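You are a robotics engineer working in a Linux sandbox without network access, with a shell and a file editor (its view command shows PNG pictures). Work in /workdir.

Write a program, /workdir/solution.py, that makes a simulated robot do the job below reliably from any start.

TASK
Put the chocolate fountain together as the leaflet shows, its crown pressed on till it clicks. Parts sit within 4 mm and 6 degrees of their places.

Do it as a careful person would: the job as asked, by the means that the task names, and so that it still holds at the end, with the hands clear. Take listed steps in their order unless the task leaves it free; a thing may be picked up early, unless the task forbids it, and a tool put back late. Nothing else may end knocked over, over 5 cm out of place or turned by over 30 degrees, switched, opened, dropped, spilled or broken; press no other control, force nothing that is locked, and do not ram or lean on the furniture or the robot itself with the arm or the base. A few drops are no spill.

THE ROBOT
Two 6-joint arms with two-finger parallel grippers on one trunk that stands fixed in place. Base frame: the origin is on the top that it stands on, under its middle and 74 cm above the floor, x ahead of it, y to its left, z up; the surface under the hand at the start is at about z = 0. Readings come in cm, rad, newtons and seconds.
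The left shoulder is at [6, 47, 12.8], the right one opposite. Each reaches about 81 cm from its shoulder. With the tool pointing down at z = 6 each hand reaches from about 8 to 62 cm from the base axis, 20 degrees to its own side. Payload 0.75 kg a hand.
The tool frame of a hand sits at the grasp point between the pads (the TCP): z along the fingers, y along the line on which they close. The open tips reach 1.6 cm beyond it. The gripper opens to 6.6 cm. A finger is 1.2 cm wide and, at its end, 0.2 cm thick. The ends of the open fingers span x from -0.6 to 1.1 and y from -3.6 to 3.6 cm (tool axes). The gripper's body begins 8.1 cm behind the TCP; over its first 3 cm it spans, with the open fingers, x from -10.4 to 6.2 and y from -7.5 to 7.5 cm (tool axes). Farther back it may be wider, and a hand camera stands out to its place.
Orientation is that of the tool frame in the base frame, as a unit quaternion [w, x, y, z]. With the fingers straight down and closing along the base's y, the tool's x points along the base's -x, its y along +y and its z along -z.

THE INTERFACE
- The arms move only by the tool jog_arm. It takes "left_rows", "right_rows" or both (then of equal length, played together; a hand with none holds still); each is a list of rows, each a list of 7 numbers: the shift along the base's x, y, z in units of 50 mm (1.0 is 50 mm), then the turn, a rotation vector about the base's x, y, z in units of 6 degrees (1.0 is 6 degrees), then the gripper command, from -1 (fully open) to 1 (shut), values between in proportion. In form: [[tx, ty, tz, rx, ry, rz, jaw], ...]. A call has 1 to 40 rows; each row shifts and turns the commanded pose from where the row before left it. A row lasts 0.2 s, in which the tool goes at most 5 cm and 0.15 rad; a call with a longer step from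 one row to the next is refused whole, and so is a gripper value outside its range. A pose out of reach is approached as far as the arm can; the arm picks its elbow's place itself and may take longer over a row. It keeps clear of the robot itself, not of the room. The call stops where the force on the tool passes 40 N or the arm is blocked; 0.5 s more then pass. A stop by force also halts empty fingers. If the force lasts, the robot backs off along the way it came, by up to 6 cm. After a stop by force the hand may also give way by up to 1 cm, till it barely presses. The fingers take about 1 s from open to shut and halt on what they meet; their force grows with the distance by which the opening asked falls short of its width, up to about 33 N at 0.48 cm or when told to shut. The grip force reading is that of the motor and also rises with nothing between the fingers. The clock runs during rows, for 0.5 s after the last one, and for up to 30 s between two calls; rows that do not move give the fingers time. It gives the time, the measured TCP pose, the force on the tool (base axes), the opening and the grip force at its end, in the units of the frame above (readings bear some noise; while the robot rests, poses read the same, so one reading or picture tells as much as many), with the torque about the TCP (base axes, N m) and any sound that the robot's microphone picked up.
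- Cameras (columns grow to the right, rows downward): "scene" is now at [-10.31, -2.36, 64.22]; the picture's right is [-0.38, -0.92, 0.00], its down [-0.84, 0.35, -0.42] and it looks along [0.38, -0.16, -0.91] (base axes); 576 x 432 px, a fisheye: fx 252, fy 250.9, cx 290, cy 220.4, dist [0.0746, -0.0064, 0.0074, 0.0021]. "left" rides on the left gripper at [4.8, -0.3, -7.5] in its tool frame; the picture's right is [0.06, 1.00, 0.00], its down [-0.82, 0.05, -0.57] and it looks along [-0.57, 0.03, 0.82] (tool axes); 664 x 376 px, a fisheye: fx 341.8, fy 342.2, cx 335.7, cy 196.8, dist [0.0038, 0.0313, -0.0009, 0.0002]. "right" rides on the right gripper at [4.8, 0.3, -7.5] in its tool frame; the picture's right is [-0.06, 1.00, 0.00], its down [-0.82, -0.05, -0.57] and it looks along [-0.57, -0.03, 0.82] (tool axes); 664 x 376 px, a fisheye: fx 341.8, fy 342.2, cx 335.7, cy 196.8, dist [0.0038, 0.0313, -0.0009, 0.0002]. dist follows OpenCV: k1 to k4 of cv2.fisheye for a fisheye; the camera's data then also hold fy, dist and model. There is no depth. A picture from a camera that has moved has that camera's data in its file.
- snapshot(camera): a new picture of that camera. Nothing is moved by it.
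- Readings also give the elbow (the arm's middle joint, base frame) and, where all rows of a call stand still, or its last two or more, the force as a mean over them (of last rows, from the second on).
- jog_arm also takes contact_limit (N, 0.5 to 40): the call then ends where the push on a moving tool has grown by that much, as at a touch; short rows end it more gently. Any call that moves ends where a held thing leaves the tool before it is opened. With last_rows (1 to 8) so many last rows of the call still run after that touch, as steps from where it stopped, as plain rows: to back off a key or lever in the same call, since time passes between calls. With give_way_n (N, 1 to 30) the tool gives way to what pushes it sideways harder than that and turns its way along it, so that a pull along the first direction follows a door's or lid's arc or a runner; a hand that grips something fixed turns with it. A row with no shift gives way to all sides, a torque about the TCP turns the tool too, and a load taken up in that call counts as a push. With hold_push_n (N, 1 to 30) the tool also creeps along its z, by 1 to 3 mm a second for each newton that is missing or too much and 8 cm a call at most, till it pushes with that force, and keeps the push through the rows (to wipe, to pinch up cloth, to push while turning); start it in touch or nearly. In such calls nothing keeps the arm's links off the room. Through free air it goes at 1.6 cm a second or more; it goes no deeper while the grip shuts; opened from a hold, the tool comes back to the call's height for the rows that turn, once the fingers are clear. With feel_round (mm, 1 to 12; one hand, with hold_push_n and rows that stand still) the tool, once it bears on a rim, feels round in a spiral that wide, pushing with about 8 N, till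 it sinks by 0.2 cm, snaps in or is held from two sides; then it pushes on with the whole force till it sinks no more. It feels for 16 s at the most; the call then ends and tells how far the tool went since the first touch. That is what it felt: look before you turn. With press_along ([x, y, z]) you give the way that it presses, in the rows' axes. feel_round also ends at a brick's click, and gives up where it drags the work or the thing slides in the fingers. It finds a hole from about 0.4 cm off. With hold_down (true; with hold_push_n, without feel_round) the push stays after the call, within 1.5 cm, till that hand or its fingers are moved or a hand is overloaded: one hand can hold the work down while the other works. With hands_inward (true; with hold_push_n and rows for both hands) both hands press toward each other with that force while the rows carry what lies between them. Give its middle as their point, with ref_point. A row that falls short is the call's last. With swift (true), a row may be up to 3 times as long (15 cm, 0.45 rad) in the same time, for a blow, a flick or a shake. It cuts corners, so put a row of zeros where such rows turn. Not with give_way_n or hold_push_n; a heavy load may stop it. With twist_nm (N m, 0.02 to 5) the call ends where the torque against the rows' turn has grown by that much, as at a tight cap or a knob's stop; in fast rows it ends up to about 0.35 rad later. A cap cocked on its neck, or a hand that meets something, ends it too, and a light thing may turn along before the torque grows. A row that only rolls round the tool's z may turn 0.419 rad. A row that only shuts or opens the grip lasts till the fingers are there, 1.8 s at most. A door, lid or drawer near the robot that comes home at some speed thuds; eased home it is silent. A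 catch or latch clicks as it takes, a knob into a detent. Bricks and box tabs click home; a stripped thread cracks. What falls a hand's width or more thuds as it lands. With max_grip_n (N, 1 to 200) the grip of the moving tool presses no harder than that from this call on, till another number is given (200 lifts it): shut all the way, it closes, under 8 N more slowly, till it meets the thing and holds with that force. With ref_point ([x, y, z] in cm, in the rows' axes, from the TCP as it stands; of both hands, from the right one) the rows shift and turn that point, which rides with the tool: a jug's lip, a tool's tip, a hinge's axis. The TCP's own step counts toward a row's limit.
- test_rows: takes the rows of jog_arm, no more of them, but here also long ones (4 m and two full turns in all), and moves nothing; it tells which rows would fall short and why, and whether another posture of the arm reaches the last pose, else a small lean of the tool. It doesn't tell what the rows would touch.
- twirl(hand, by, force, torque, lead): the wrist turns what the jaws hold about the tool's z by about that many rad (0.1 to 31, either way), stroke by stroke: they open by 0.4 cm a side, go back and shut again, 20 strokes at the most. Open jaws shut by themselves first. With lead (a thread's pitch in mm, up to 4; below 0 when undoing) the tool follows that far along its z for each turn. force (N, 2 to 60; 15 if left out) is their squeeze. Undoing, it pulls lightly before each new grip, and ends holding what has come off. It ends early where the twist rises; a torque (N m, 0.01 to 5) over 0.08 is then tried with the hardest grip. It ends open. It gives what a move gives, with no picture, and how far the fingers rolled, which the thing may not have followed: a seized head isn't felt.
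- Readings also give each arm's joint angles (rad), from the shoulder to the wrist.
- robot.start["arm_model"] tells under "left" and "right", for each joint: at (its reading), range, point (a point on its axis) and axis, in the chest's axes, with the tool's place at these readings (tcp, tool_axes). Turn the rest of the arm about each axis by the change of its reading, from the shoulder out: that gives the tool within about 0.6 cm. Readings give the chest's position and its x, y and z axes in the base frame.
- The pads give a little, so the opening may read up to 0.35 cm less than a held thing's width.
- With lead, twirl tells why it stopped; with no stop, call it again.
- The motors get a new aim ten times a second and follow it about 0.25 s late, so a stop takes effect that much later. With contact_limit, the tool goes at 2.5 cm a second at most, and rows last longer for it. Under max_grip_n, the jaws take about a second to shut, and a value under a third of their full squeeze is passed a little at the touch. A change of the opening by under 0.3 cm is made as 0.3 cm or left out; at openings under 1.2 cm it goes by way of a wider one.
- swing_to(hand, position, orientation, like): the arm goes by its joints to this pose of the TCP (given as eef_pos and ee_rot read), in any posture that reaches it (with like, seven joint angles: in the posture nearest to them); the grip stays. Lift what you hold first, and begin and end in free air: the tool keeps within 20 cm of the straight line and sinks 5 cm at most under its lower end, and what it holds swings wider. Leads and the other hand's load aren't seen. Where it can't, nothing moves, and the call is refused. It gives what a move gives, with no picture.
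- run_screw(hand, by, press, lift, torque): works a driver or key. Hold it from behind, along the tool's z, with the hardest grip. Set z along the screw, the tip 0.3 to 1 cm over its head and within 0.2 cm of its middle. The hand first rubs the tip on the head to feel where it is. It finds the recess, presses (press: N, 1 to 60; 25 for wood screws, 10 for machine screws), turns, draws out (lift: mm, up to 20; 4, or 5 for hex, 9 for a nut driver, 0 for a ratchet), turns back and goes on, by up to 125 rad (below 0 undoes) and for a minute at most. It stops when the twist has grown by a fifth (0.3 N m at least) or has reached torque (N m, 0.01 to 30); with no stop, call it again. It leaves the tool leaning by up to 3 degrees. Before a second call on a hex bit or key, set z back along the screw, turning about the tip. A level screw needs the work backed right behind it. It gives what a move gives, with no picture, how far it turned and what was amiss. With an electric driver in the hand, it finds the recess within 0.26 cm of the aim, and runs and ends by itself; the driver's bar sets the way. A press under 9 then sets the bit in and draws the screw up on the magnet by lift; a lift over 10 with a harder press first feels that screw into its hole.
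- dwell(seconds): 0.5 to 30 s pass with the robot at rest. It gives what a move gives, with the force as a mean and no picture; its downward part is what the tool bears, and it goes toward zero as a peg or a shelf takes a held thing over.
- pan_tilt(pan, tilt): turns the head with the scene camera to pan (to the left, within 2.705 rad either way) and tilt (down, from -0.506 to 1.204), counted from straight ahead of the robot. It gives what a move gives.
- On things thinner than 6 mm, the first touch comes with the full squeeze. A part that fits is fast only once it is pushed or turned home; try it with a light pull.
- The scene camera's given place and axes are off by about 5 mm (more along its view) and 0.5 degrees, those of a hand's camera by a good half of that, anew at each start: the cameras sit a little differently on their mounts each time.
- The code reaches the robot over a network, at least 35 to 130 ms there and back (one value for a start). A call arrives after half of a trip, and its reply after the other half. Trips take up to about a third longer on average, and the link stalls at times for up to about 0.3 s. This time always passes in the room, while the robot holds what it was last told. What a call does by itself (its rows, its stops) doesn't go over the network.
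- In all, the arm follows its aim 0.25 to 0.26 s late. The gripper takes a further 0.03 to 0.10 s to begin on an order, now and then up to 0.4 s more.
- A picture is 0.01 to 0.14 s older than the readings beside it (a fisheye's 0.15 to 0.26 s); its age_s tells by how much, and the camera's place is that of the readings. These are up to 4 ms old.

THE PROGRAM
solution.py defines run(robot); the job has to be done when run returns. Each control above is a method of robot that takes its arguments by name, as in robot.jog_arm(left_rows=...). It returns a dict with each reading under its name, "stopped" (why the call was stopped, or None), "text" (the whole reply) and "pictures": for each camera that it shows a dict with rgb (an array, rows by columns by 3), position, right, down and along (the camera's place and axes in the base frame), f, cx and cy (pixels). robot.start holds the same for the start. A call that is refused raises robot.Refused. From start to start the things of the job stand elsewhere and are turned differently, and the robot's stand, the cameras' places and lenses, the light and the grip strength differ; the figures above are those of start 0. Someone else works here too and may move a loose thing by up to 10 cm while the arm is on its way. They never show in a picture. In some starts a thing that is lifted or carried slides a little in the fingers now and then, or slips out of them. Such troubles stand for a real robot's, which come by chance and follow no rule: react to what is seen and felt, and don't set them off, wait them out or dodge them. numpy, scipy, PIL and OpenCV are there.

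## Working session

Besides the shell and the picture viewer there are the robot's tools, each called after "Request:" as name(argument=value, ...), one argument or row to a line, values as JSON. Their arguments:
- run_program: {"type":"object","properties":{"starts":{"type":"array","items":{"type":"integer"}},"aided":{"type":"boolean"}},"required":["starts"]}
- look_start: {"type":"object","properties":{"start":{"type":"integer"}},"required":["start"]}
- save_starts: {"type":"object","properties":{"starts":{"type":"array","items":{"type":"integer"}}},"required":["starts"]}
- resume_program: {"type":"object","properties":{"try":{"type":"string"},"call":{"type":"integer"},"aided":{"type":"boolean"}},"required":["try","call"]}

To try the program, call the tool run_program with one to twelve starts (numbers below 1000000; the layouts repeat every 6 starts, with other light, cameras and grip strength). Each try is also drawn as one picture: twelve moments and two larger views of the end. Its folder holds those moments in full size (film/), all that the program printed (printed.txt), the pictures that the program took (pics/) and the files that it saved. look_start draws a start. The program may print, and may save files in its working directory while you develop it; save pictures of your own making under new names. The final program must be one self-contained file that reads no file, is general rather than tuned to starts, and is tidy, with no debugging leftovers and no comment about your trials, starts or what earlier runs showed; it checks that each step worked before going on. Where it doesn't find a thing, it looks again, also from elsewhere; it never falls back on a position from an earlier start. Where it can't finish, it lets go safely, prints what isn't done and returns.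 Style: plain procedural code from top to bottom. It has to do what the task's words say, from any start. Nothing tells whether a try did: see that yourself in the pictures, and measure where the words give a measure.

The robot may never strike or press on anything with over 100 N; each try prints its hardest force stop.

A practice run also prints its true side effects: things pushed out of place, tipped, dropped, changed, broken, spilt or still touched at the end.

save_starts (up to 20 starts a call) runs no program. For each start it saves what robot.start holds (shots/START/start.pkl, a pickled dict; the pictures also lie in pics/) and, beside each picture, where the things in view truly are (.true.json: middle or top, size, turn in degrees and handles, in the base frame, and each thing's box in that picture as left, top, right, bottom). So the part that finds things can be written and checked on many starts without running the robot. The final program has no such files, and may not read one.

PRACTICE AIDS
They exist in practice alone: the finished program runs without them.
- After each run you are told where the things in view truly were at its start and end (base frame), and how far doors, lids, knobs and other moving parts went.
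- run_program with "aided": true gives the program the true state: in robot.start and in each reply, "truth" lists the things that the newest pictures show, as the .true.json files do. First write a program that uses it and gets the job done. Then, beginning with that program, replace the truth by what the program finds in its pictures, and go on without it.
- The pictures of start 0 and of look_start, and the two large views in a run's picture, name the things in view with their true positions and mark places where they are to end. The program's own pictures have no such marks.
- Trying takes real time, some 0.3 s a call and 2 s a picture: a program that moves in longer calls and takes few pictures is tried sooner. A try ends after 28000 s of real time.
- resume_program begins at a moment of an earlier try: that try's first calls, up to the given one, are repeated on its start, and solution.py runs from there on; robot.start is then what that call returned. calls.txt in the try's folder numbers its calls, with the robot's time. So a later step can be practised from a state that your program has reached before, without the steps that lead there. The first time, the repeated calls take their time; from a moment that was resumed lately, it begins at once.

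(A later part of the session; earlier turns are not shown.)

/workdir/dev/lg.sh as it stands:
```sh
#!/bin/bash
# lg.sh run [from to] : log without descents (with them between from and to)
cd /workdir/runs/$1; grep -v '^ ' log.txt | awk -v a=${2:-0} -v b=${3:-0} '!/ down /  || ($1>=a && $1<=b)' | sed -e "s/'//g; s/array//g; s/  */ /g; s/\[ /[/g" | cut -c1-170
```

Request:
resume_program(
  try="027_start13",
  call=133,
  aided=true,
)

```text
start 13: the program ran to its end; ended at 491 s after 325 calls; force stops 0; side effects: none; picture: runs/033_start13/film.png
truly, at the start (base frame, cm): fountain base middle [16.6, 3.5, 4.7], turned -78.0 degrees; fountain basin middle [6.6, 25.0, 1.7], turned -89.0 degrees; fountain column middle [30.8, 14.2, 8.3], turned -115.0 degrees; auger middle [32.2, 25.7, 9.8], turned -73.0 degrees; large tier middle [20.6, -33.8, 2.3], turned -75.0 degrees; medium tier middle [0.4, -18.4, 2.1], turned -94.0 degrees; small tier middle [1.9, -31.4, 1.9], turned -95.0 degrees; fountain crown middle [17.1, -17.0, 1.4], turned -57.0 degrees; auger holder middle [32.2, 25.7, 1.4], turned -73.0 degrees; leaflet middle [50.5, -18.6, 13.3], turned -105.0 degrees
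truly, at the end (base frame, cm): fountain base middle [16.6, 3.5, 4.7], turned -78.0 degrees; fountain basin middle [16.6, 3.5, 8.7], turned -41.0 degrees; fountain column middle [16.7, 3.5, 15.7], turned -66.0 degrees; auger middle [16.6, 3.5, 16.2], turned -71.0 degrees; large tier middle [16.7, 3.5, 13.1], turned -98.0 degrees; medium tier middle [16.7, 3.5, 17.1], turned -126.0 degrees; small tier middle [16.6, 3.5, 20.7], turned 169.0 degrees; fountain crown middle [16.7, 3.5, 24.3], turned -91.0 degrees; auger holder middle [31.9, 25.8, 1.4], turned -73.0 degrees; taper candle middle [19.9, -84.0, 7.0], turned -90.0 degrees
The fountain is put together, and its crown has clicked.
```

```bash
cd /workdir/dev; ./lg.sh 033_start13 | cut -c1-200 | head -90
```

```text
133 ===== auger t=150 wall 160
134 go right [24. -50. 33.] heading 180 lean 0 room 21.0 slack 0.22 keys 2 top 33 way room 4.2 margin 1.2 failed 0
137 go left [32.64 27. 25.74] heading 232 lean 55 room 6.5 slack 0.33 keys 2 top 28 way room 3.3 margin 1.2 failed 0
139 look left [auger, basin] auger d=[-0.19 -0. -0. ] tilt 0.1/0 
145 look left [auger, basin] auger d=[-0.16 -0.01 0. ] tilt 0.1/0 
150 gripped 0.86 24.5 (([0.08, -0.05, 0.05]), ([0. , -0. , 0.01]))
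152 look left [auger, basin] auger d=[-0.21 -0. -0.12] tilt 1.1/1 base d=[-0.33 -0.06 0.03] tilt 0.1/0 
153 go right [21.46 -1.89 32.83] heading 130 lean 85 room 9.8 slack 0.49 keys 2 top 34 way room 9.5 margin 1.2 failed 1
155 look right [colum, basin] colum d=[-0.34 -0.06 -0.07] tilt 0.1/0 
158 go left [16.58 3.87 46.01] heading 240 lean 55 room 4.1 slack 0.33 keys 4 top 46 way room 1.4 margin 1.2 failed 0
164 look right [colum, basin] colum d=[-0.34 -0.05 -0.04] tilt 0.1/0 
164 look righto [auger] auger d=[-0.44 0.01 -0.1 ] tilt 0.6/0 base d=[-0.38 -0.12 -0.03] tilt 0.1/0 
165 look left [base, basin, colum, large, mediu, small] 
169 look right [colum, basin] colum d=[-0.21 0.02 -0.05] tilt 0.1/0 
169 look righto [auger] auger d=[-0.22 0.06 -0.12] tilt 0.4/0 base d=[-0.27 -0.05 -0.04] tilt 0.1/0 
170 look left [basin, colum, large, mediu, small] 
178 look right [colum, basin] colum d=[-0.21 0. -0.05] tilt 0.0/0 
178 look righto [auger] auger d=[-0.28 -0.03 -0.1 ] tilt 0.4/0 base d=[-0.27 -0.04 -0.04] tilt 0.1/0 
179 look left [base, basin, colum, large, mediu, small, crown] 
198 lowered 0.37
202 look left [auger, basin, colum, large, mediu, small, crown] auger d=[-0.24 -0.06 -0.06] tilt 0.2/0 
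202 ===== large tier t=221 wall 253
203 go left [24. 50. 33.] heading 180 lean 0 room 21.4 slack 0.22 keys 2 top 33 way room 1.0 margin 1.2 failed 0
206 go right [20.61 -34.12 11.62] heading 144 lean 51 room 2.8 slack 0.56 keys 2 top 32 way room 3.4 margin 1.2 failed 0
208 look right [large, small, crown] large d=[-0.43 0.03 -0.02] tilt 0.4/0 
213 look right [large, crown] large d=[-0.41 0.03 -0.02] tilt 0.4/0 
217 gripped 4.88 24.7 (([0.13, -0.06, -0.03]), ([-0.01, -0.01, -0. ]))
219 look right [large, crown] large d=[-0.4 0.04 -0.02] tilt 0.5/1 base d=[-0.32 -0.1 -0.02] tilt 0.2/0 
221 go right [16.63 3.01 33. ] heading 120 lean 52 room 1.5 slack 0.20 keys 5 top 33 way room 3.0 margin 1.2 failed 0
226 look right [large, basin, colum, auger] large d=[-0.26 -0.07 -0.01] tilt 1.0/1 base d=[-0.33 -0.13 0.01] tilt 0.2/0 
235 look right [large, colum, auger] large d=[-0.23 -0.15 0.1 ] tilt 0.4/0 base d=[-0.33 -0.11 0.04] tilt 0.2/0 
246 look right [large, colum, auger] large d=[-0.24 -0.16 0.12] tilt 1.7/1 base d=[-0.35 -0.11 -0.06] tilt 0.2/0 
257 caught 7.37
259 look right [large, colum, auger] large d=[-0.21 -0.11 0.01] tilt 0.9/3 base d=[-0.36 -0.15 -0.13] tilt 0.2/0 
262 look right [large, colum, auger] large d=[-0.3 -0.05 0.12] tilt 1.4/2 base d=[-0.37 -0.14 -0.14] tilt 0.2/0 
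279 lowered 3.66
282 look right [large, basin, colum, auger] large d=[-0.33 -0.11 -0.06] tilt 0.2/0 
282 ===== medium tier t=302 wall 372
284 go right [0.51 -18.81 11.38] heading 152 lean 47 room 3.6 slack 0.07 keys 5 top 20 way room 0.6 margin 1.2 failed 0
286 look right [mediu] mediu d=[-0.57 0.05 0.01] tilt 0.2/0 
293 look right [mediu] mediu d=[-0.59 0.04 0.01] tilt 0.2/0 
297 gripped 4.41 24.6 (([-0.03, 0.01, 0.04]), ([-0.01, -0.01, 0. ]))
299 look right [mediu] mediu d=[-0.53 -0.01 0.01] tilt 1.1/1 base d=[-0.33 -0.14 -0.15] tilt 0.2/0 
301 go right [16.62 2.87 32.48] heading 120 lean 47 room 3.4 slack 0.18 keys 4 top 32 way room 3.0 margin 1.2 failed 0
305 look right [mediu, colum, auger] mediu d=[-0.32 -0.15 -0.12] tilt 0.5/0 base d=[-0.31 -0.19 -0.08] tilt 0.2/0 
311 look right [mediu, basin, colum, auger] mediu d=[-0.24 -0.22 -0.05] tilt 0.1/0 base d=[-0.31 -0.16 -0.13] tilt 0.2/0 
321 look right [mediu, basin, colum, auger] mediu d=[-0.31 -0.17 -0.09] tilt 0.5/1 base d=[-0.33 -0.13 -0.09] tilt 0.2/0 
338 lowered 7.7
341 look right [mediu, basin, colum, auger] mediu d=[-0.31 -0.14 -0.05] tilt 0.2/0 
341 ===== small tier t=364 wall 473
342 !! test_rows None ["right hand would fall short: row 5 (row 5: the arm would meet the robots body; short by 2.0 cm and 0.0 rad; no clear posture reaches the last pose
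344 !! test_rows None ["right hand would fall short: row 12 (row 12: the arm would meet the robots body; short by 1.8 cm and 0.0 rad; no clear posture reaches the last po
346 go right [1.98 -31.13 10.9 ] heading 216 lean 45 room 2.3 slack 0.03 keys 5 top 28 way room 0.8 margin 1.2 failed 2
348 look right [small] small d=[-0.4 -0.03 0. ] tilt 0.2/0 
355 look right [small] small d=[-0.45 0.04 0.01] tilt 0.2/0 
360 gripped 3.9 24.7 (([0.07, 0.06, 0.04]), ([-0. , -0. , -0.01]))
362 look right [small] small d=[-0.52 0.06 -0. ] tilt 1.4/1 base d=[-0.31 -0.15 -0.1 ] tilt 0.2/0 
364 go right [16.67 2.92 32.07] heading 120 lean 45 room 4.8 slack 0.17 keys 5 top 32 way room 3.0 margin 1.2 failed 0
369 look right [small, basin, colum, auger] small d=[-0.15 -0.16 -0.17] tilt 1.1/1 base d=[-0.3 -0.2 -0.05] tilt 0.2/0 
378 look right [small, basin, auger] small d=[-0.17 -0.21 0. ] tilt 0.2/1 base d=[-0.31 -0.14 -0.04] tilt 0.2/0 
401 lowered 11.52
404 look right [small, basin, colum, auger] small d=[-0.22 -0.22 -0.05] tilt 0.2/0 
404 ===== crown t=431 wall 596
406 go right [17.19 -17.33 9.18] heading 152 lean 35 room 4.4 slack 0.45 keys 4 top 32 way room 2.5 margin 1.2 failed 0
408 look right [crown, basin] crown d=[-0.35 -0.09 -0.07] tilt 0.2/0 
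414 look right [crown] crown d=[-0.37 -0.04 -0.07] tilt 0.2/0 
418 gripped 5.11 24.8 (([0.16, 0.08, 0.09]), ([-0.01, -0.01, 0. ]))
420 look right [crown] crown d=[-0.41 -0.04 -0.04] tilt 1.7/1 base d=[-0.36 -0.09 -0.01] tilt 0.2/0 
422 go right [16.6 2.95 30.01] heading 120 lean 35 room 6.2 slack 0.11 keys 4 top 30 way room 2.5 margin 1.2 failed 0
428 look right [crown, basin, auger] crown d=[-0.21 -0.18 -0.03] tilt 0.6/1 base d=[-0.34 -0.1 0.01] tilt 0.2/0 
432 look right [crown, basin, auger] crown d=[-0.24 -0.17 -0.06] tilt 0.6/1 base d=[-0.32 -0.13 -0. ] tilt 0.2/0 
452 lowered 15.89
453 !! jog_arm None [heard: snap]
453 press 15 15.43 [1.0, 3.0, 14.3] True
456 look right [crown, basin, colum, auger] crown d=[-0.3 -0.18 -0.08] tilt 0.3/0 
457 go right [24. -50. 33.] heading 180 lean 0 room 21.0 slack 0.23 keys 4 top 33 way room 2.0 margin 1.2 failed 0
458 end t=491 wall 713 cpu 21 {test_rows: (27, 13), jog_arm: (26, 92), snapshot: (40, 79), jog_arm1: (232, 339)}
```

```bash
cd /workdir/dev; cat src/a_head.py
```

```text
"""Puts the chocolate fountain together: basin, column, auger, large, medium and small tier, crown.

The parts are round, so their rims are fitted to the edges in the pictures. One Kalman filter holds
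the poses of the parts together with the errors of the joints and of the cameras' mounts. All moves
are planned in true coordinates and turned into the motors' coordinates with that filter.
Lengths are in cm, poses are 4 x 4 matrices, and a part's origin is the middle of its underside.
"""
import contextlib
import itertools
import re
import time
from collections import namedtuple
from types import SimpleNamespace

import cv2
import numpy as np
from scipy.linalg import block_diag
from scipy.ndimage import map_coordinates
from scipy.spatial.transform import Rotation

DEG = np.pi / 180
HANDS = ("left", "right")
Step = namedtuple("Step", "grip width leans onto clear gates seat")

# solid: rings (bottom, top, inner radius, outer radius) that make up the part.
# rims: circles (radius, height, +1 if brighter inside and -1 if darker, 1 if it always shows well).
# sides: cylinders (radius, bottom, top) that make its outline from the side.
SHAPES = {
    "base": dict(
        solid=[(0, 0.8, 0, 7.9), (0.8, 4, 0, 7.2), (4, 7, 0, 6.6), (7, 9.4, 0.75, 1.2)],
        rims=[(6.6, 7, 1, 1), (1.2, 9.4, -1, 0), (1.2, 7, -1, 0), (0.75, 9.4, -1, 1), (0.55, 9.2, 1, 1)]),
    "basin": dict(
        solid=[(0, 0.5, 1.24, 7), (0.4, 2.3, 2.5, 2.8), (0.3, 2.1, 6.8, 8.5), (1.9, 3.4, 8.3, 9.6)],
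        rims=[(9.62, 3.4, 1, 1), (1.24, 0.4, -1, 1), (2.54, 2.4, -1, 0), (2.39, 0.4, 1, 0)]),
    "column": dict(
        solid=[(0, 6.1, 1.3, 2.35), (6.1, 9.9, 1.3, 2.1), (9.9, 13.3, 1.3, 1.85), (13.3, 16.5, 1.28, 1.58), (16.5, 16.65, 1.3, 1.55)],
        rims=[(1.57, 16.6, 1, 1), (1.31, 16.5, -1, 1), (1.84, 13.3, 1, 0), (2.08, 9.9, 1, 0), (2.34, 6.1, 1, 0)],
        sides=[(2.35, 0.8, 5.6), (2.1, 6.8, 9.5)]),
    "auger": dict(
        solid=[(0, 3.2, 0, 0.45), (3.2, 14.8, 0, 1.2), (14.8, 18.4, 0, 0.45)],
        rims=[(0.48, 18.4, 1, 1)],
        sides=[(0.45, 0.8, 2.6), (0.46, 2.8, 6.8), (0.46, 7, 11)]),
    "large tier": dict(
        solid=[(0, 1.6, 5.3, 7), (1.4, 3.1, 2.3, 5.5), (2.9, 4.6, 2.13, 2.5)],
        rims=[(2.12, 4.6, -1, 1), (2.49, 4.6, 1, 0)]),
    "medium tier": dict(
        solid=[(0, 1.4, 4.3, 5.6), (1.2, 2.7, 2.05, 4.5), (2.5, 4.2, 1.87, 2.25)],
        rims=[(1.88, 4.2, -1, 1), (2.26, 4.2, 1, 0)]),
    "small tier": dict(
        solid=[(0, 1.2, 3.3, 4.3), (1, 2.3, 1.8, 3.5), (2.1, 3.8, 1.62, 2)],
        rims=[(1.62, 3.8, -1, 1), (2.01, 3.8, 1, 0)]),
    "crown": dict(
        solid=[(0, 1.2, 1.6, 2), (1.05, 1.45, 1.27, 2.45), (1.3, 2.7, 2.3, 2.6)],
        rims=[(2.6, 2.73, 1, 1), (1.285, 1.43, -1, 1), (2.28, 2.73, -1, 0)]),
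}
SEARCH_ORDER = ("base", "basin", "large tier", "medium tier", "small tier", "column", "crown", "auger")
LEAST_SCORE = {"column": 0.45, "crown": 0.45, "basin": 0.5, "auger": 0.75}

# In the leaflet's order. grip: height on the part at which it is taken, width: its width there,
# leans: how the hand may lean, best first. The rest are heights of the part's origin over that of the
# part it goes onto: clear: above everything, gates: where it enters a close fit, seat: home.
STEPS = {
    "basin": Step(1.75, 5.6, (35, 25), "base", clear=11.5, gates=[9.4], seat=7),
    "column": Step(15.3, 3.16, (58, 50, 66), "basin", clear=4.7, gates=[2.4], seat=0.4),
    "auger": Step(18, 0.9, (55, 47, 63), "column", clear=19, gates=[16.6, 13.6], seat=-0.4),
    "large tier": Step(4.45, 5, (55, 51), "column", clear=19.5, gates=[13.7, 7], seat=3.4),
    "medium tier": Step(4.15, 4.5, (47, 53, 40), "column", clear=19.5, gates=[14, 10.8], seat=7.6),
    "small tier": Step(3.65, 4, (45, 50, 38), "column", clear=19.5, gates=[14.5], seat=11.4),
    "crown": Step(1.85, 5.2, (35, 42, 27), "column", clear=19, gates=[16.6], seat=15.5),
}
# Where a part is aimed beside the middle (ahead, to the left), try after try, when it catches.
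NUDGES = 0.2 * np.array([(0, 0, 0), (0, 0, 0), (0, 1, 0), (0, -1, 0), (-1, 0, 0), (1, 0, 0)])
HOLDER = (0, 2.8, 0, 5.3)
AUGER_FOOT = 0.6
LEAFLET = (42, 19.3, 26.5)

# Outline of a finger as its hand's camera sees it, in the tool frame; y counts from its inner face.
FINGER = np.array([[-2.255, 0.488, -4.678], [-0.13, -0.079, 1.478], [0.796, 0.003, 1.696], [1.763, 2.008, -3.057]])
FULL_OPENING = 6.6
# Balls (x, y, z, radius) that cover a finger and the rest of the gripper, in the tool frame.
FINGER_BALLS = [(0.3, 0, 1, 0.6), (0, 0.6, -2, 1.6), (0, 1.2, -5, 2.8)]
HAND_BALLS = [(0, y, -8.8, 2.3) for y in (-6, -3, 0, 3, 6)] + [(0, 0, z, 3.4) for z in (-12, -16, -20)] + [
    (-8.7, -1, -11.8, 2.5), (-8.7, 1, -11.8, 2.5), (-6, 0, -12.8, 2.2), (5, -1, -8.6, 1.2), (5, 1, -8.6, 1.2)]
# The mast's foot and pole and the arms' feet, as bodies (see below).
ROBOT_BODIES = np.array([(0, 0, 0, 10, 0, 4.5, 0), (6, 47, 0, 14, 0, 5, 0), (6, -47, 0, 14, 0, 5, 0)]
                        + [((10 - z) / 5, 0, z, z + 10, 0, 2.8, 0) for z in range(10, 60, 10)])
GRIP_POINT = np.array([0.25, 0, 0.6])
PARK = np.array([24, 50, 33])
# The first joint counts toward the robot's middle.
JOINT_LOW = np.array([-1.2, -1.7, 0.45, -2.9, 0.25, -3.0])
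JOINT_HIGH = np.array([1.3, 1.17, 2.95, 2.9, 2.15, 3.0])
DEAD_BAND = np.array([0.28, 0.45, 0.35, 0.12, 0.05, 0.2]) * DEG
TRIAL_SHIFTS = np.array(list(itertools.product(np.linspace(-1, 1, 31) ** 3 * 0.4 + np.linspace(-0.4, 0.4, 31), repeat=3)))
JOINT_PLAY = np.array([0.2, 0.12, 0.12, 0.15, 0.15, 0.15]) * DEG


class Trouble(Exception):
    """A step that did not work."""


W = SimpleNamespace()


# ---------------------------------------------------------------- geometry

def turn(vector):
    return cv2.Rodrigues(np.asarray(vector, float))[0]


def turn_vector(matrix):
    return Rotation.from_matrix(matrix).as_rotvec()


def pose(position, rotation=None):
    result = np.eye(4)
    result[:3, 3] = position
    if rotation is not None:
        result[:3, :3] = rotation
    return result


def place(frame, points):
    return np.asarray(points, float) @ frame[:3, :3].T + frame[:3, 3]


def raised(frame, by):
    return pose([0, 0, by]) @ frame


def length(vectors):
    return np.linalg.norm(vectors, axis=-1)


def attitude(heading, lean):
    """The fingers lean by `lean` degrees from straight down toward `heading`, the camera above them."""
    return turn([0, 0, heading * DEG]) @ turn([0, -lean * DEG, 0]) @ np.diag([1.0, -1, -1])


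def angle_between(one, another):
    return length(turn_vector(one[:3, :3] @ another[:3, :3].T)) / DEG


def heading_of(frame):
    return np.arctan2(frame[0, 1], -frame[1, 1]) / DEG % 360


def side(hand):
    return 1 if hand == "left" else -1


def other(hand):
    return HANDS[hand == "left"]


def shoulder(hand):
    return np.array([6, 47 * side(hand), 12.8])


def forward(hand, q):
    """The tool's pose and the elbow's place for six joint angles."""
    upper = turn([0, 0, q[0]]) @ turn([0, q[1], 0])
    fore = upper @ turn([0, q[2], 0])
    tool = fore @ turn([0, 0, q[3]]) @ turn([0, q[4], 0]) @ turn([0, 0, q[5]])
    elbow = shoulder(hand) + upper @ [6, 0, 30]
    return pose(elbow + 30 * fore[:, 2] + 20 * tool[:, 2], tool), elbow


def inverse(hand, tool):
    """Joint angles, elbow up, for a pose of the tool; beyond its reach the arm is stretched."""
    wrist = tool[:3, 3] - 20 * tool[:3, 2] - shoulder(hand)
    reach, upper, crook = length(wrist), np.hypot(6, 30), np.arctan2(6, 30)
    q0 = np.arctan2(wrist[1], wrist[0])
    q1 = (np.arctan2(length(wrist[:2]), wrist[2]) - crook
          - np.arccos(np.clip((upper ** 2 + reach ** 2 - 900) / (2 * upper * reach), -1, 1)))
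    q2 = np.pi + crook - np.arccos(np.clip((upper ** 2 + 900 - reach ** 2) / (60 * upper), -1, 1))
    rest = (turn([0, 0, q0]) @ turn([0, q1 + q2, 0])).T @ tool[:3, :3]
    return np.array([q0, q1, q2, np.arctan2(rest[1, 2], rest[0, 2]),
                     np.arccos(np.clip(rest[2, 2], -1, 1)), np.arctan2(rest[2, 1], -rest[2, 0])])


# ---------------------------------------------------------------- the filter's state

def read_pose(hand):
    w, x, y, z = W.read[hand + "_ee_rot"]
    return pose(W.read[hand + "_eef_pos"], Rotation.from_quat([x, y, z, w]).as_matrix())


def given_pose(picture):
    u, _, vt = np.linalg.svd(np.array([picture["right"], picture["down"], picture["along"]], float).T)
    return pose(picture["position"], u @ vt)


def note(reply):
    W.read = reply
    W.clicked |= bool(re.search("heard:.*(snap|click)", reply.get("text", "")))
    W.joints = {hand: inverse(hand, read_pose(hand)) for hand in HANDS}
    return reply


def begin(robot):
    W.robot, W.clicked = robot, False
    note(robot.start)
    spreads = {"scene": [0.6 * DEG] * 3 + [0.6] * 3}
    for hand in HANDS:
        spreads[hand] = [0.3 * DEG] * 3 + [0.3] * 3
        spreads[hand, "offset"] = np.array([2.5, 1.5, 1.5, 4, 3, 3]) * DEG
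        spreads[hand, "play"] = JOINT_PLAY
    for name in SHAPES:
        spreads[name] = np.ones(5)
    ends = np.cumsum([len(spread) for spread in spreads.values()])
    W.at = {key: np.arange(end - len(spreads[key]), end) for key, end in zip(spreads, ends)}
    W.x = np.zeros(ends[-1])
    W.cov = np.diag(np.concatenate(list(spreads.values())) ** 2)
    W.mount = {hand: np.linalg.inv(read_pose(hand)) @ given_pose(robot.start["pictures"][hand]) for hand in HANDS}
    W.seen_joints = dict(W.joints)
    W.jaw = {hand: -1.0 for hand in HANDS}
    W.lag = {hand: np.zeros(6) for hand in HANDS}
    W.known, W.built, W.held, W.furniture, W.tried = set(), [], {}, {}, []


def loaded(hand):
    return any(holder == hand for holder, _ in W.held.values())


def joint_error(hand, x):
    return x[W.at[hand, "offset"]] + x[W.at[hand, "play"]]


def hand_pose(hand, x=None):
    return forward(hand, W.joints[hand] + joint_error(hand, W.x if x is None else x))[0]


def camera_pose(view, x):
    error = x[W.at[view.camera]]
    nominal = given_pose(view.picture) if view.camera == "scene" else hand_pose(view.camera, x) @ W.mount[view.camera]
    return nominal @ pose(error[3:], turn(error[:3]))


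def part_pose(name, x=None):
    """A held part's state counts from where it was gripped, with y along the fingers' closing line,
    and a fitted part's state from its place on the base."""
    state = (W.x if x is None else x)[W.at[name]]
    own = pose(state[:3], turn([state[3], state[4], 0]))
    if name in W.held:
        hand, frame = W.held[name]
        return hand_pose(hand, x) @ frame @ own @ pose([0, 0, -STEPS[name].grip])
    if name in W.built[1:]:
        return part_pose("base", x) @ raised(own, home(name))
    return own


def home(name):
    """The height of a part's place."""
    return STEPS[name].seat + home(STEPS[name].onto) if name in STEPS else 0


def spot(name):
    return part_pose(name)[:3, 3]


def footprint(name):
    return max(ring[3] for ring in SHAPES[name]["solid"])


def tilt_of(name):
    return np.arccos(min(1, part_pose(name)[2, 2])) / DEG


def set_part(name, position, across, up, tilt, axis=(0, 0, 1)):
    """Starts a part's estimate anew, with these spreads (cm, cm, degrees)."""
    at = W.at[name]
    W.x[at] = [*position, -np.arcsin(axis[1]), np.arcsin(axis[0])]
    W.cov[at, :] = W.cov[:, at] = 0
    W.cov[at, at] = np.array([across, across, up, tilt * DEG, tilt * DEG]) ** 2
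    W.known.add(name)


def loosen(name, across, up, tilt):
    at = W.at[name]
    W.cov[at, at] += np.array([across, across, up, tilt * DEG, tilt * DEG]) ** 2


def loosen_load(name, amount):
    """A held part slides and swivels mostly in the plane of the pads."""
    W.cov[W.at[name], W.at[name]] += (amount * np.array([0.1, 0.03, 0.15, 0.3 * DEG, 1.5 * DEG])) ** 2


def age_play():
    """The play in the joints is known the less, the farther they have moved since the last picture."""
    for hand in HANDS:
        keep = 0.95 * np.exp(-np.abs(W.joints[hand] - W.seen_joints[hand]).sum() / 0.6)
        at = W.at[hand, "play"]
        W.x[at] *= keep
        W.cov[at, :] *= keep
        W.cov[:, at] *= keep
        W.cov[at, at] += (1 - keep ** 2) * JOINT_PLAY ** 2
    W.seen_joints = dict(W.joints)
```

```bash
cd /workdir/dev; cat src/b_see.py
```

```text
# ---------------------------------------------------------------- seeing

def project(picture, camera, points):
    local = (points - camera[:3, 3]) @ camera[:3, :3]
    off_axis = length(local[..., :2]) + 1e-12
    angle = np.arctan2(off_axis, local[..., 2])
    bent = angle * np.polyval([*picture["dist"][::-1], 1], angle ** 2) / off_axis
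    return local[..., :2] * bent[..., None] * [picture["f"], picture["fy"]] + [picture["cx"], picture["cy"]]


def sample(image, pixels):
    return map_coordinates(image, [pixels[..., 1], pixels[..., 0]], order=1, mode="nearest")


def layers(grey, lift):
    """A grey picture and its slopes; `lift` is the most by which these count more in dark places."""
    soft = cv2.GaussianBlur(grey, (0, 0), 1.3)
    gain = np.clip(100 / (soft + 10), 1, lift)
    slope = np.dstack([cv2.Sobel(soft, cv2.CV_32F, *way) * gain / 8 for way in ((1, 0), (0, 1))])
    return dict(grey=cv2.GaussianBlur(grey, (0, 0), 0.7), slope=slope, gain=gain)


def against(view, backdrop):
    """What has come into a view since its backdrop was taken from the same place, bright on dark."""
    now, before = (cv2.GaussianBlur(one.picture["rgb"].astype(np.float32), (0, 0), 0.6) + 1 for one in (view, backdrop))
    change = length(now - before * np.median(now / before, axis=(0, 1)))
    return SimpleNamespace(**{**vars(view), **layers(change * 110 / now.mean(), 1.5), "outline": True})


def take_view(camera):
    time.sleep(0.2)
    picture = W.robot.snapshot(camera=camera)["pictures"][camera]
    age_play()
    grey = picture["rgb"].astype(np.float32).mean(axis=2)
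    view = SimpleNamespace(camera=camera, picture=picture, outline=False, **layers(grey * 110 / np.clip(grey.mean(), 60, 160), 3))
    view.blocked = np.zeros(grey.shape, np.uint8)
    if camera != "scene":
        for sign in (-1, 1):
            corners = finger_corners(camera, sign)
            corners[0] += 0.1 * (corners[0] - corners[1])
            corners[3] += 0.1 * (corners[2] - corners[3])
            outline = project(picture, camera_pose(view, W.x), place(hand_pose(camera), corners))
            far = [[2000 * sign, outline[3, 1]], [2000 * sign, 2000], [outline[0, 0], 2000]]
            cv2.fillPoly(view.blocked, [np.vstack([outline, far]).round().astype(np.int32)], 1)
        view.blocked = cv2.dilate(view.blocked, np.ones((9, 9), np.uint8))
    return view


def finger_corners(hand, sign):
    return (FINGER + [0, W.read[hand + "_opening"] / 2, 0]) * [1, sign, 1]


def hidden(points, eye, names):
    """Which of the points lie behind one of these parts, seen from `eye`."""
    result = np.zeros(len(points), bool)
    for name in names:
        back = np.linalg.inv(part_pose(name))
        start = place(back, points)
        ray = place(back, eye) - start
        ray[np.abs(ray[:, 2]) < 1e-6, 2] = 1e-6
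        nearest = -(start[:, :2] * ray[:, :2]).sum(axis=1) / (length(ray[:, :2]) ** 2 + 1e-9)
        for low, high, inner, outer in SHAPES[name]["solid"]:
            ends = np.sort(np.clip((np.array([[low + 0.05], [high - 0.05]]) - start[:, 2]) / ray[:, 2], 0, 1), axis=0)
            first, last, least = (length(start[:, :2] + s[:, None] * ray[:, :2]) for s in (*ends, np.clip(nearest, *ends)))
            result |= (ends[1] > ends[0]) & (np.maximum(first, last) > inner + 0.04) & (least < outer - 0.04)
    return result


def part_lines(view, name, eye):
    """Yields a part's edges in its own frame: points, tangents, outward directions, the brighter side,
    whether the edge always shows, and by how much its radius may seem off."""
    shape = SHAPES[name]
    for radius, height, sign, sure in [] if view.outline else shape["rims"]:
        count = int(np.clip(2 * radius * view.picture["f"] / length(eye - [0, 0, height]), 16, 120))
        angle = np.arange(count) * 2 * np.pi / count
        out = np.stack([np.cos(angle), np.sin(angle), 0 * angle], axis=1)
        yield radius * out + [0, 0, height], np.cross([0, 0, 1], out), out, sign, sure, 0.012 if sure else 0.04
    sides = shape["sides"] if view.outline else []
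    if name == "auger" and not view.outline:
        # Its plain upper end and, seen from high above, the flights as one cylinder.
        sides = [(0.48, 15.6, 18.3)] + [(1.17, 4, 14)] * bool(length(eye[:2]) < 0.45 * (eye[2] - 9))
    for radius, low, high in sides:
        if length(eye[:2]) > 1.2 * radius:
            angle = np.arctan2(eye[1], eye[0]) + np.arccos(radius / length(eye[:2])) * np.repeat([-1, 1], 14)
            out, up = np.stack([np.cos(angle), np.sin(angle), 0 * angle], axis=1), np.tile([0, 0, 1.0], (28, 1))
            yield radius * out + np.tile(np.linspace(low, high, 14), 2)[:, None] * up, up, out, 1, 1, 0.06


def finger_lines(hand):
    for sign in (-1, 1):
        corners = finger_corners(hand, sign)
        for k, count in enumerate((30, 5, 25)):
            along = np.tile(corners[k + 1] - corners[k], (count, 1))
            share = np.linspace(0.25, 0.75, count) if k == 1 else np.linspace(0.05, 0.95, count)
            out = np.tile([0.5 * k, -sign * (k < 2), k / 2], (count, 1))
            yield corners[k] + share[:, None] * along, along, out, -1, 1, 0.012


def frame_of(view, name, x):
    return hand_pose(view.camera, x) if name == "fingers" else part_pose(name, x)


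def expected_edges(view, name, x):
    """The points of a part's (or the fingers') edges that should show in the picture, or None."""
    camera, frame = camera_pose(view, x), frame_of(view, name, x)
    eye = place(np.linalg.inv(frame), camera[:3, 3])
    lines = list(finger_lines(view.camera) if name == "fingers" else part_lines(view, name, eye))
    points, along, out = (np.vstack([line[k] for line in lines]) for k in range(3))
    line = np.repeat(np.arange(len(lines)), [len(one[0]) for one in lines])
    sign, sure, doubt = (np.array([one[k] for one in lines])[line] for k in (3, 4, 5))
    pixels, ahead, outside = (project(view.picture, camera, place(frame, points + 0.01 * step)) for step in (0, along, out))
    normal = (ahead - pixels)[:, ::-1] * [1, -1]
    normal *= np.sign(((outside - pixels) * normal).sum(axis=1))[:, None] / (length(normal)[:, None] + 1e-12)
    keep = ((pixels > 4) & (pixels < np.array(view.grey.shape[::-1]) - 5)).all(axis=1)
    if name != "fingers":
        keep[keep] = view.blocked[pixels[keep, 1].astype(int), pixels[keep, 0].astype(int)] == 0
        keep[keep] = ~hidden(place(frame, points[keep]), camera[:3, 3], W.known - {view.outline and name})
        keep &= (name != "auger") | (place(frame, points)[:, 2] > HOLDER[1] + 0.5)
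    if keep.sum() < 10:
        return None
    scale = view.picture["f"] / length(eye - points[keep]).mean()
    # From close by, the steel mirrors so much that an edge's darker side may be the brighter one.
    flipped = 0.6 if scale > 18 and name not in ("fingers", "auger") and not view.outline else -1
    return SimpleNamespace(name=name, points=points[keep], normal=normal[keep], line=line[keep], sign=sign[keep],
                           sure=sure[keep] > 0, doubt=np.hypot(0.25, scale * doubt[keep]), flipped=flipped)


def pixels_and_slopes(view, edges, x):
    """Where the edge points fall in the picture, and how that changes with the state."""
    def pixels(state):
        return project(view.picture, camera_pose(view, state), place(frame_of(view, edges.name, state), edges.points))
    keys = {view.camera} | ({edges.name} & set(SHAPES))
    keys |= {"base"} if edges.name in W.built else set()
    for hand in HANDS:
        holds = edges.name == "fingers" and view.camera == hand or W.held.get(edges.name, [None])[0] == hand
        if holds != (view.camera == hand):
            keys |= {(hand, "offset"), (hand, "play")}
    here = pixels(x)
    slopes = np.zeros((*here.shape, len(x)))
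    for k in np.concatenate([W.at[key] for key in keys]):
        slopes[..., k] = (pixels(x + 1e-5 * np.eye(len(x))[k]) - here) / 1e-5
    return here, slopes


def seek(view, name, x, root):
    """Searches a part along the three ways in which its picture is least certain.

    The state is x plus root times unit noise. Gives the narrowed x and root, or None if it isn't there."""
    edges = expected_edges(view, name, x)
    if edges is None:
        return None
    pixels, slopes = pixels_and_slopes(view, edges, x)
    moves = slopes @ root
    _, sizes, ways = np.linalg.svd(np.einsum("nk,nkj->nj", edges.normal, moves), full_matrices=False)
    ways, sizes = ways[:3], sizes[:3] / np.sqrt(len(pixels))
    steps = np.maximum(0.8 / np.maximum(sizes, 1e-3), 0.1)
    grid = np.array(list(itertools.product(*(step * np.arange(-int(3.6 / step), int(3.6 / step) + 1) for step in steps))))
    grid = grid[length(grid) < 4.2]
    every = slice(None, None, 1 + len(pixels) // 120)
    shifts, weight = (moves @ ways.T)[every], np.where(edges.sure, 1, 0.4)[every]
    inward = (-edges.normal * edges.sign[:, None])[every]
    scores = []
    for chunk in np.array_split(grid, 1 + len(grid) // 4000):
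        where = np.rint(pixels[every] + np.einsum("nkj,gj->gnk", shifts, chunk)).astype(int)
        u, v = (np.clip(where[..., k], 0, view.grey.shape[1 - k] - 1) for k in (0, 1))
        slope = view.slope[v, u]
        match = np.tanh((slope * inward).sum(axis=2) / 8) * (slope * inward).sum(axis=2) ** 2 / (length(slope) ** 2 + 1)
        scores.append(np.maximum(match, -edges.flipped * match) @ weight / weight.sum())
    scores = np.concatenate(scores)
    best = np.argmax(scores - 0.004 * length(grid) ** 2)
    if scores[best] < 0.2:
        return None
    shrink = 1 - np.minimum(1, steps)
    return x + root @ ways.T @ grid[best], root - (root @ ways.T * shrink) @ ways


def nearest_edge(view, edges, pixels, reach):
    """How far along its normal each point is from the strongest edge near it, and whether there is one."""
    along = np.arange(-reach - 1, reach + 1.01, 0.5)
    grey = sample(view.grey, pixels[:, None] + along[:, None] * edges.normal[:, None])
    drop, along = (grey[:, :-2] - grey[:, 2:]) * edges.sign[:, None], along[1:-1]
    drop = np.maximum(drop, -edges.flipped * drop)
    peak = np.clip((drop * np.exp(-0.5 * (along / reach) ** 2)).argmax(axis=1), 1, len(along) - 2)
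    before, top, after = (drop[np.arange(len(peak)), peak + k] for k in (-1, 0, 1))
    fine = np.clip(0.5 * (before - after) / np.minimum(before - 2 * top + after, -1e-6), -1, 1)
    return along[peak] + 0.5 * fine, top * sample(view.gain, pixels) > 6


def fit_edges(view, names, x, root):
    """Pulls the state onto the picture's edges. Gives it, its covariance and each part's share of matched points."""
    size = len(x)
    noise = np.linalg.solve(root, x - W.x)
    for reach in (4, 4, 3, 3, 2, 1.5):
        x = W.x + root @ noise
        found = []
        for edges in filter(None, (expected_edges(view, name, x) for name in names)):
            pixels, slopes = pixels_and_slopes(view, edges, x)
            found.append((edges, np.einsum("nk,nkj->nj", edges.normal, slopes) @ root, *nearest_edge(view, edges, pixels, reach)))
        if not found:
            return W.x, W.cov, {}
        # Each line may be off as a whole, by blur, light or its model: three more unknowns for each.
        biases = []
        for edges, *_ in found:
            modes = np.column_stack([edges.doubt, 0.12 * edges.normal])
            biases.append(np.hstack([modes * (edges.line == line)[:, None] for line in np.unique(edges.line)]))
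        slopes = np.hstack([np.vstack([one[1] for one in found]), block_diag(*biases)])
        gaps, shows = (np.concatenate([one[k] for one in found]) for k in (2, 3))
        step = np.zeros(slopes.shape[1])
        for _ in range(6):
            weight = shows / (1 + ((gaps - slopes @ step) / (0.3 * reach)) ** 2) / 0.35 ** 2
            information = slopes.T @ (slopes * weight[:, None]) + np.eye(len(step))
            step = np.linalg.solve(information, slopes.T @ (weight * gaps) - np.pad(noise, (0, len(step) - size)))
        noise = noise + step[:size]
    matched = np.split(shows & (np.abs(gaps - slopes @ step) < 0.7), np.cumsum([len(one[2]) for one in found])[:-1])
    shares = {edges.name: np.average(good, weights=np.where(edges.sure, 1, 0.15)) - 0.25 * (edges.flipped > 0)
              for (edges, *_), good in zip(found, matched)}
    return W.x + root @ noise, root @ np.linalg.inv(information)[:size, :size] @ root.T, shares


def update(view, first=(), fingers=False, only=False):
    """Corrects the state from a picture. Gives the names of the parts that it shows where they are expected."""
    root = np.linalg.cholesky(W.cov + 1e-12 * np.eye(len(W.x)))
    usable = W.known - ({"auger"} if view.camera == "scene" else set())
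    usable -= {*W.held, *(name for name in W.built if "tier" in name)} - set(first)
    names = ["fingers"] * fingers + [name for name in dict.fromkeys([*first, *SHAPES]) if name in usable][:1 if only else None]
    x, narrowed, seen = W.x, root, []
    for name in names:
        result = seek(view, name, x, narrowed)
        if result:
            x, narrowed = result
            seen.append(name)
    while seen:
        fitted, cov, shares = fit_edges(view, seen, x, root)
        good = [name for name in seen if shares.get(name, 0) > 0.42]
        if good == seen:
            W.x, W.cov = fitted, cov
            break
        seen = good
    dev_view(view, first, seen, names)  #dev
    return seen


def look(camera, *first, fingers=False):
    return update(take_view(camera), first, fingers)
```

```bash
cd /workdir/dev; cat src/c_move.py
```

```text
# ---------------------------------------------------------------- room to move
# A body is an upright ring (x, y, bottom, top, inner radius, outer radius) with a padding all round.

def balls(centres, radii):
    centres = np.asarray(centres, float)
    return np.column_stack([centres, centres[:, 2], 0 * centres[:, :2], np.broadcast_to(radii, len(centres))])


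def part_bodies(name, frame):
    rings = np.array(SHAPES[name]["solid"], float)
    middles = place(frame, rings[:, :2].mean(axis=1)[:, None] * [0, 0, 1])
    return np.column_stack([middles[:, :2], frame[2, 3] + rings[:, :2], rings[:, 2:], np.zeros(len(rings))])


def hand_bodies(hand, tool):
    """Balls that cover the arm from the elbow on; the first six are the fingers."""
    half = W.read[hand + "_opening"] / 2
    own = np.array([(x, sign * (half + y), z, radius) for x, y, z, radius in FINGER_BALLS for sign in (-1, 1)] + HAND_BALLS)
    wrist, elbow = place(tool, [0, 0, -20]), forward(hand, inverse(hand, tool))[1]
    return np.vstack([balls(place(tool, own[:, :3]), own[:, 3]), balls(np.linspace(wrist, elbow, 7)[1:], 3)])


def obstacles(hand, names):
    bodies = [hand_bodies(other(hand), hand_pose(other(hand))), ROBOT_BODIES, *W.furniture.values()]
    return np.vstack(bodies + [part_bodies(name, part_pose(name)) for name in names])


def gap(moving, fixed):
    apart = length(moving[:, None, :2] - fixed[:, :2])
    across = np.maximum(apart - fixed[:, 5], fixed[:, 4] - apart) - moving[:, None, 5]
    upward = np.maximum(moving[:, None, 2] - fixed[:, 3], fixed[:, 2] - moving[:, None, 3])
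    return (np.hypot(across.clip(0), upward.clip(0)) - moving[:, None, 6] - fixed[:, 6]).min(initial=99)


def room(hand, tools, near=()):
    """The free space round the arm and its load at each pose. Fingers and load may touch the parts in `near`."""
    standing = W.known - {name for name, (holder, _) in W.held.items() if holder == hand}
    everything, far = obstacles(hand, standing), obstacles(hand, standing - set(near))
    loads = {name: np.linalg.inv(hand_pose(hand)) @ part_pose(name) for name in W.known - standing}
    result = []
    for tool in tools:
        bodies = hand_bodies(hand, tool)
        front = np.vstack([bodies[:6]] + [part_bodies(name, tool @ frame) * [1, 1, 1, 1, 0, 1, 1] for name, frame in loads.items()])
        lowest = bodies[6:] if near else np.vstack([front, bodies])
        result.append(min(gap(front, far), gap(bodies[6:], everything), (lowest[:, 2] - lowest[:, 6]).min()))
    return np.array(result)


def slack(hand, tool):
    """How far the joints are from their limits, in rad."""
    q = inverse(hand, tool) - joint_error(hand, W.x)
    q[0] *= -side(hand)
    return min((q - JOINT_LOW).min(), (JOINT_HIGH - q).min())


def spread_out(keys, step):
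    """Poses along the straight lines through the keys. Each key comes twice, so that the arm catches up."""
    poses = [keys[0]]
    for start, end in zip(keys, keys[1:]):
        shift, spin = end[:3, 3] - start[:3, 3], turn_vector(end[:3, :3] @ start[:3, :3].T)
        count = int(np.ceil(max(length(shift), 30 * length(spin)) / step - 1e-6))
        poses += [pose(start[:3, 3] + shift * k / count, turn(spin * k / count) @ start[:3, :3]) for k in range(1, count + 1)]
        poses += [end] * (count > 0)
    return poses


def ways(hand, goal):
    """Yields key poses of clear ways to the goal: up, across (perhaps by a stop on the way) and down."""
    start = hand_pose(hand)
    least = min(0, slack(hand, start) - 0.02)
    halfway = turn(turn_vector(goal[:3, :3] @ start[:3, :3].T) / 2) @ start[:3, :3]
    middle = (start[:2, 3] + goal[:2, 3]) / 2
    stops = [[], [(start[:2, 3], goal[:3, :3])], [(goal[:2, 3], start[:3, :3])]]
    stops += [[(middle + shift, halfway)] for shift in ([8, 0], [-8, 0], [0, 10 * side(hand)], [12, 12 * side(hand)])]
    heights = np.arange(max(start[2, 3], goal[2, 3]), 50, 4)
    routes = [[start, goal]] + [
        [start, raised(start, min(rise, height - start[2, 3]))]
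        + [pose([*xy, height], rotation) for xy, rotation in [*stop, (goal[:2, 3], goal[:3, :3])]] + [goal]
        for rise in (50, 5) for height in heights for stop in stops]
    tight = []
    for keys in routes:
        poses = spread_out(keys, 2.5)
        if all(slack(hand, tool) > least for tool in poses):
            space = room(hand, poses)
            ends = [space[k].clip(0) + 0.3 * length(np.array(poses)[:, :3, 3] - poses[k][:3, 3]) for k in (0, -1)]
            spare = (space - np.minimum(2 if loaded(hand) else 3, np.minimum(*ends))).min()
            if spare > -0.05:
                yield keys
            elif spare > -2 and space.min() > min(0.3, space[0] - 0.05):
                tight.append((-spare, len(tight), keys))
    yield from (keys for *_, keys in sorted(tight))


# ---------------------------------------------------------------- moving

def motor_joints(hand, tools):
    return np.array([inverse(hand, tool) - joint_error(hand, W.x) for tool in tools])


def rows_along(hand, joints):
    poses = [forward(hand, q)[0] for q in joints]
    return [[*((end[:3, 3] - start[:3, 3]) / 5).tolist(),
             *(turn_vector(end[:3, :3] @ start[:3, :3].T) / (6 * DEG)).tolist(), W.jaw[hand]]
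            for start, end in zip(poses, poses[1:])]


def play(hand, rows, **options):
    for first in range(0, len(rows), 40):
        reply = note(W.robot.jog_arm(**{hand + "_rows": rows[first:first + 40]}, **options))
        if reply["stopped"]:
            raise Trouble(f"the {hand} arm was stopped: {reply['stopped']}")


def follow(hand, keys, step=None):
    joints = motor_joints(hand, spread_out([hand_pose(hand), *keys], step or (2.5 if loaded(hand) else 4)))
    for change in np.diff(joints, axis=0):
        W.lag[hand] = np.clip(W.lag[hand] + change, -DEAD_BAND, DEAD_BAND)
    play(hand, rows_along(hand, joints))


def shift_by(hand, shift, step=None):
    follow(hand, [pose(shift) @ hand_pose(hand)], step)


def set_jaw(hand, jaw):
    W.jaw[hand] = float(jaw)
    play(hand, [[0, 0, 0, 0, 0, 0, W.jaw[hand]]] * 2)


def verdict(hand, keys):
    try:
        return W.robot.test_rows(**{hand + "_rows": rows_along(hand, motor_joints(hand, keys))})["text"]
    except W.robot.Refused:
        return ""


def clear_way(hand, poses, near, margin):
    """A way to the first pose, if the arm can go on through the others and keeps a margin from the robot's body."""
    for keys in itertools.islice(ways(hand, poses[0]), 2):
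        text = verdict(hand, keys + poses[1:])
        if "every row is in reach" in text:
            around = [pose(margin * np.array(shift)) @ tool for tool in poses for shift in ([1, 0, -1], [0, 1, -1], [-1, 0, -1], [0, -1, -1])]
            return None if near and margin and "body" in verdict(hand, keys + around) else keys
        if "no clear posture" in text:
            break
    return None


def go_best(hand, options, near=()):
    """Of the options (cost, poses), goes to the first pose of the best one whose poses are all clear and in reach."""
    rated = []
    for cost, poses in options:
        spare = min(slack(hand, tool) for tool in poses)
        space = room(hand, spread_out(poses, 3), near).min() if spare > 0 else 0
        if space > 0.2:
            rated.append((cost - min(space, 3) - 5 * min(spare, 0.3), len(rated), poses))
    for margin in (1.2, 0):
        failed = []
        for *_, poses in sorted(rated):
            if len(failed) < 20 and all(angle_between(poses[0], tool) > 10 * margin for tool in failed):
                keys = clear_way(hand, poses, near, margin)
                if keys:
                    log('go', hand, poses[0][:3, 3], 'heading %.0f lean %.0f' % (heading_of(poses[0]), np.degrees(np.arccos(-poses[0][2, 2]))), 'room %.1f slack %.2f' % (room(hand, poses, near).min(), min(slack(hand, p) for p in poses)), 'keys', len(keys), 'top %.0f' % max(k[2, 3] for k in keys), 'way room %.1f' % room(hand, spread_out(keys, 2)).min(), 'margin', margin, 'failed', len(failed))  #dev
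                    follow(hand, keys[1:])
                    return poses
                failed.append(poses[0])
    raise Trouble(f"the {hand} hand finds no clear way")


def park(hand):
    """Takes the hand to its side of the table. A load stays upright."""
    now, aside = hand_pose(hand), PARK * [1, side(hand), 1]
    if loaded(hand):
        rotations = [turn([0, 0, (heading - heading_of(now)) * DEG]) @ now[:3, :3] for heading in range(120, 241, 20)]
    else:
        rotations = [attitude(180, lean) for lean in (0, 20)]
    if length(now[:2, 3] - aside[:2]) > 5:
        shifts = np.array(list(itertools.product((0, -8, 8), (0, -10 * side(hand)), (0, -8, 8))))
        go_best(hand, [(length(shift) / 2 + angle_between(rotation, attitude(180, 0)) / 30, [pose(aside + shift, rotation)])
                       for shift in shifts for rotation in rotations])


def view_from(hand, point, distance, lean, heading):
    """Points the hand's camera at a point, as nearly from this distance and in this attitude as there is room for."""
    options = []
    for farther, leaning, turned in itertools.product((0, 5, 10), (0, -10, 10, 20), range(-60, 61, 15)):
        rotation = attitude(heading + turned, lean + leaning)
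        camera = pose([0, 0, 0], rotation) @ W.mount[hand]
        tool = pose(point - place(camera, [0, 0, distance + farther]), rotation)
        options.append((farther / 4 + abs(leaning) / 8 + abs(turned) / 20, [tool]))
    go_best(hand, options)


def miss(hand, goal, point):
    """How far a point of the tool is from its goal, and the turn that is missing."""
    now = hand_pose(hand)
    return place(goal, point) - place(now, point), turn_vector(goal[:3, :3] @ now[:3, :3].T)


def steer(hand, point, shift):
    """Shifts a point of the tool finely.

    The arm takes turns only in coarse steps, so its aim is just shifted. A joint stands still while its aim
    crosses its dead band; the shift is the one that moves the point best for all that."""
    q, lag = W.joints[hand], W.lag[hand]
    true = q + joint_error(hand, W.x)
    per_shift = np.array([inverse(hand, pose(way) @ read_pose(hand)) - q for way in 1e-4 * np.eye(3)]) / 1e-4
    levers = np.array([place(forward(hand, true + way)[0] - hand_pose(hand), point) for way in 1e-4 * np.eye(6)]) / 1e-4
    aims = shift + TRIAL_SHIFTS
    changes = aims @ per_shift
    moves = (lag + changes - np.clip(lag + changes, -DEAD_BAND, DEAD_BAND)) @ levers
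    best = np.argmin(length((moves - shift) * [1, 1, 0.4]) ** 2 + 0.005 * length(TRIAL_SHIFTS) ** 2)
    count = 1 + int(length(aims[best]) / 0.8)
    play(hand, [[*(aims[best] / 5 / count).tolist(), 0, 0, 0, W.jaw[hand]]] * count)
    W.lag[hand] = np.clip(lag + changes[best] - (W.joints[hand] - q), -DEAD_BAND, DEAD_BAND)


def descend(hand, goal, point, stride, within=9.0, upright=True):
    """Goes down to the goal in steps, steering a point of the tool to within a distance of the line above it.

    With `upright` the tool's turn is put right too. Gives False, with the pressure taken off, if something is in the way."""
    owed, free = 0, W.read[hand + "_contact_force"][2] + 5
    for count in range(90):
        shift, spin = miss(hand, goal, point)
        log('   down', shift, np.degrees(spin), 'owed %.2f' % owed, 'F', W.read[hand + '_contact_force'])  #dev
        if W.read[hand + "_contact_force"][2] > free + 8 or owed > 1:
            break
        if upright and count < 4 and length(spin) > 0.9 * DEG:
            now = hand_pose(hand)
            rotation = turn(0.8 * spin) @ now[:3, :3]
            follow(hand, [pose(place(now, point) + shift * [0.8, 0.8, 0.1] - rotation @ point, rotation)], 1.5)
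            continue
        drop = np.clip(-0.8 * shift[2], 0.15, stride if owed < 0.4 else 0.25)
        if shift[2] > -0.1:
            if length(shift[:2]) < within:
                return True
            drop, within = -0.5 * shift[2] * (abs(shift[2] - 0.12) > 0.12), 1.15 * within
        elif owed < 0.4 and length(shift[:2]) > 0.5 - 0.1 * shift[2]:
            drop = 0.1
        steer(hand, point, np.array([*(0.7 * (owed < 0.4) * shift[:2]), -drop]))
        moved = miss(hand, goal, point)[0][2] - shift[2]
        owed = max(0, owed + drop - moved)
        if moved > 0.6 * drop:
            owed, free = 0.5 * owed, (free + W.read[hand + "_contact_force"][2]) / 2
    steer(hand, point, np.array([0, 0, 0.5 * owed]))
    return False
```

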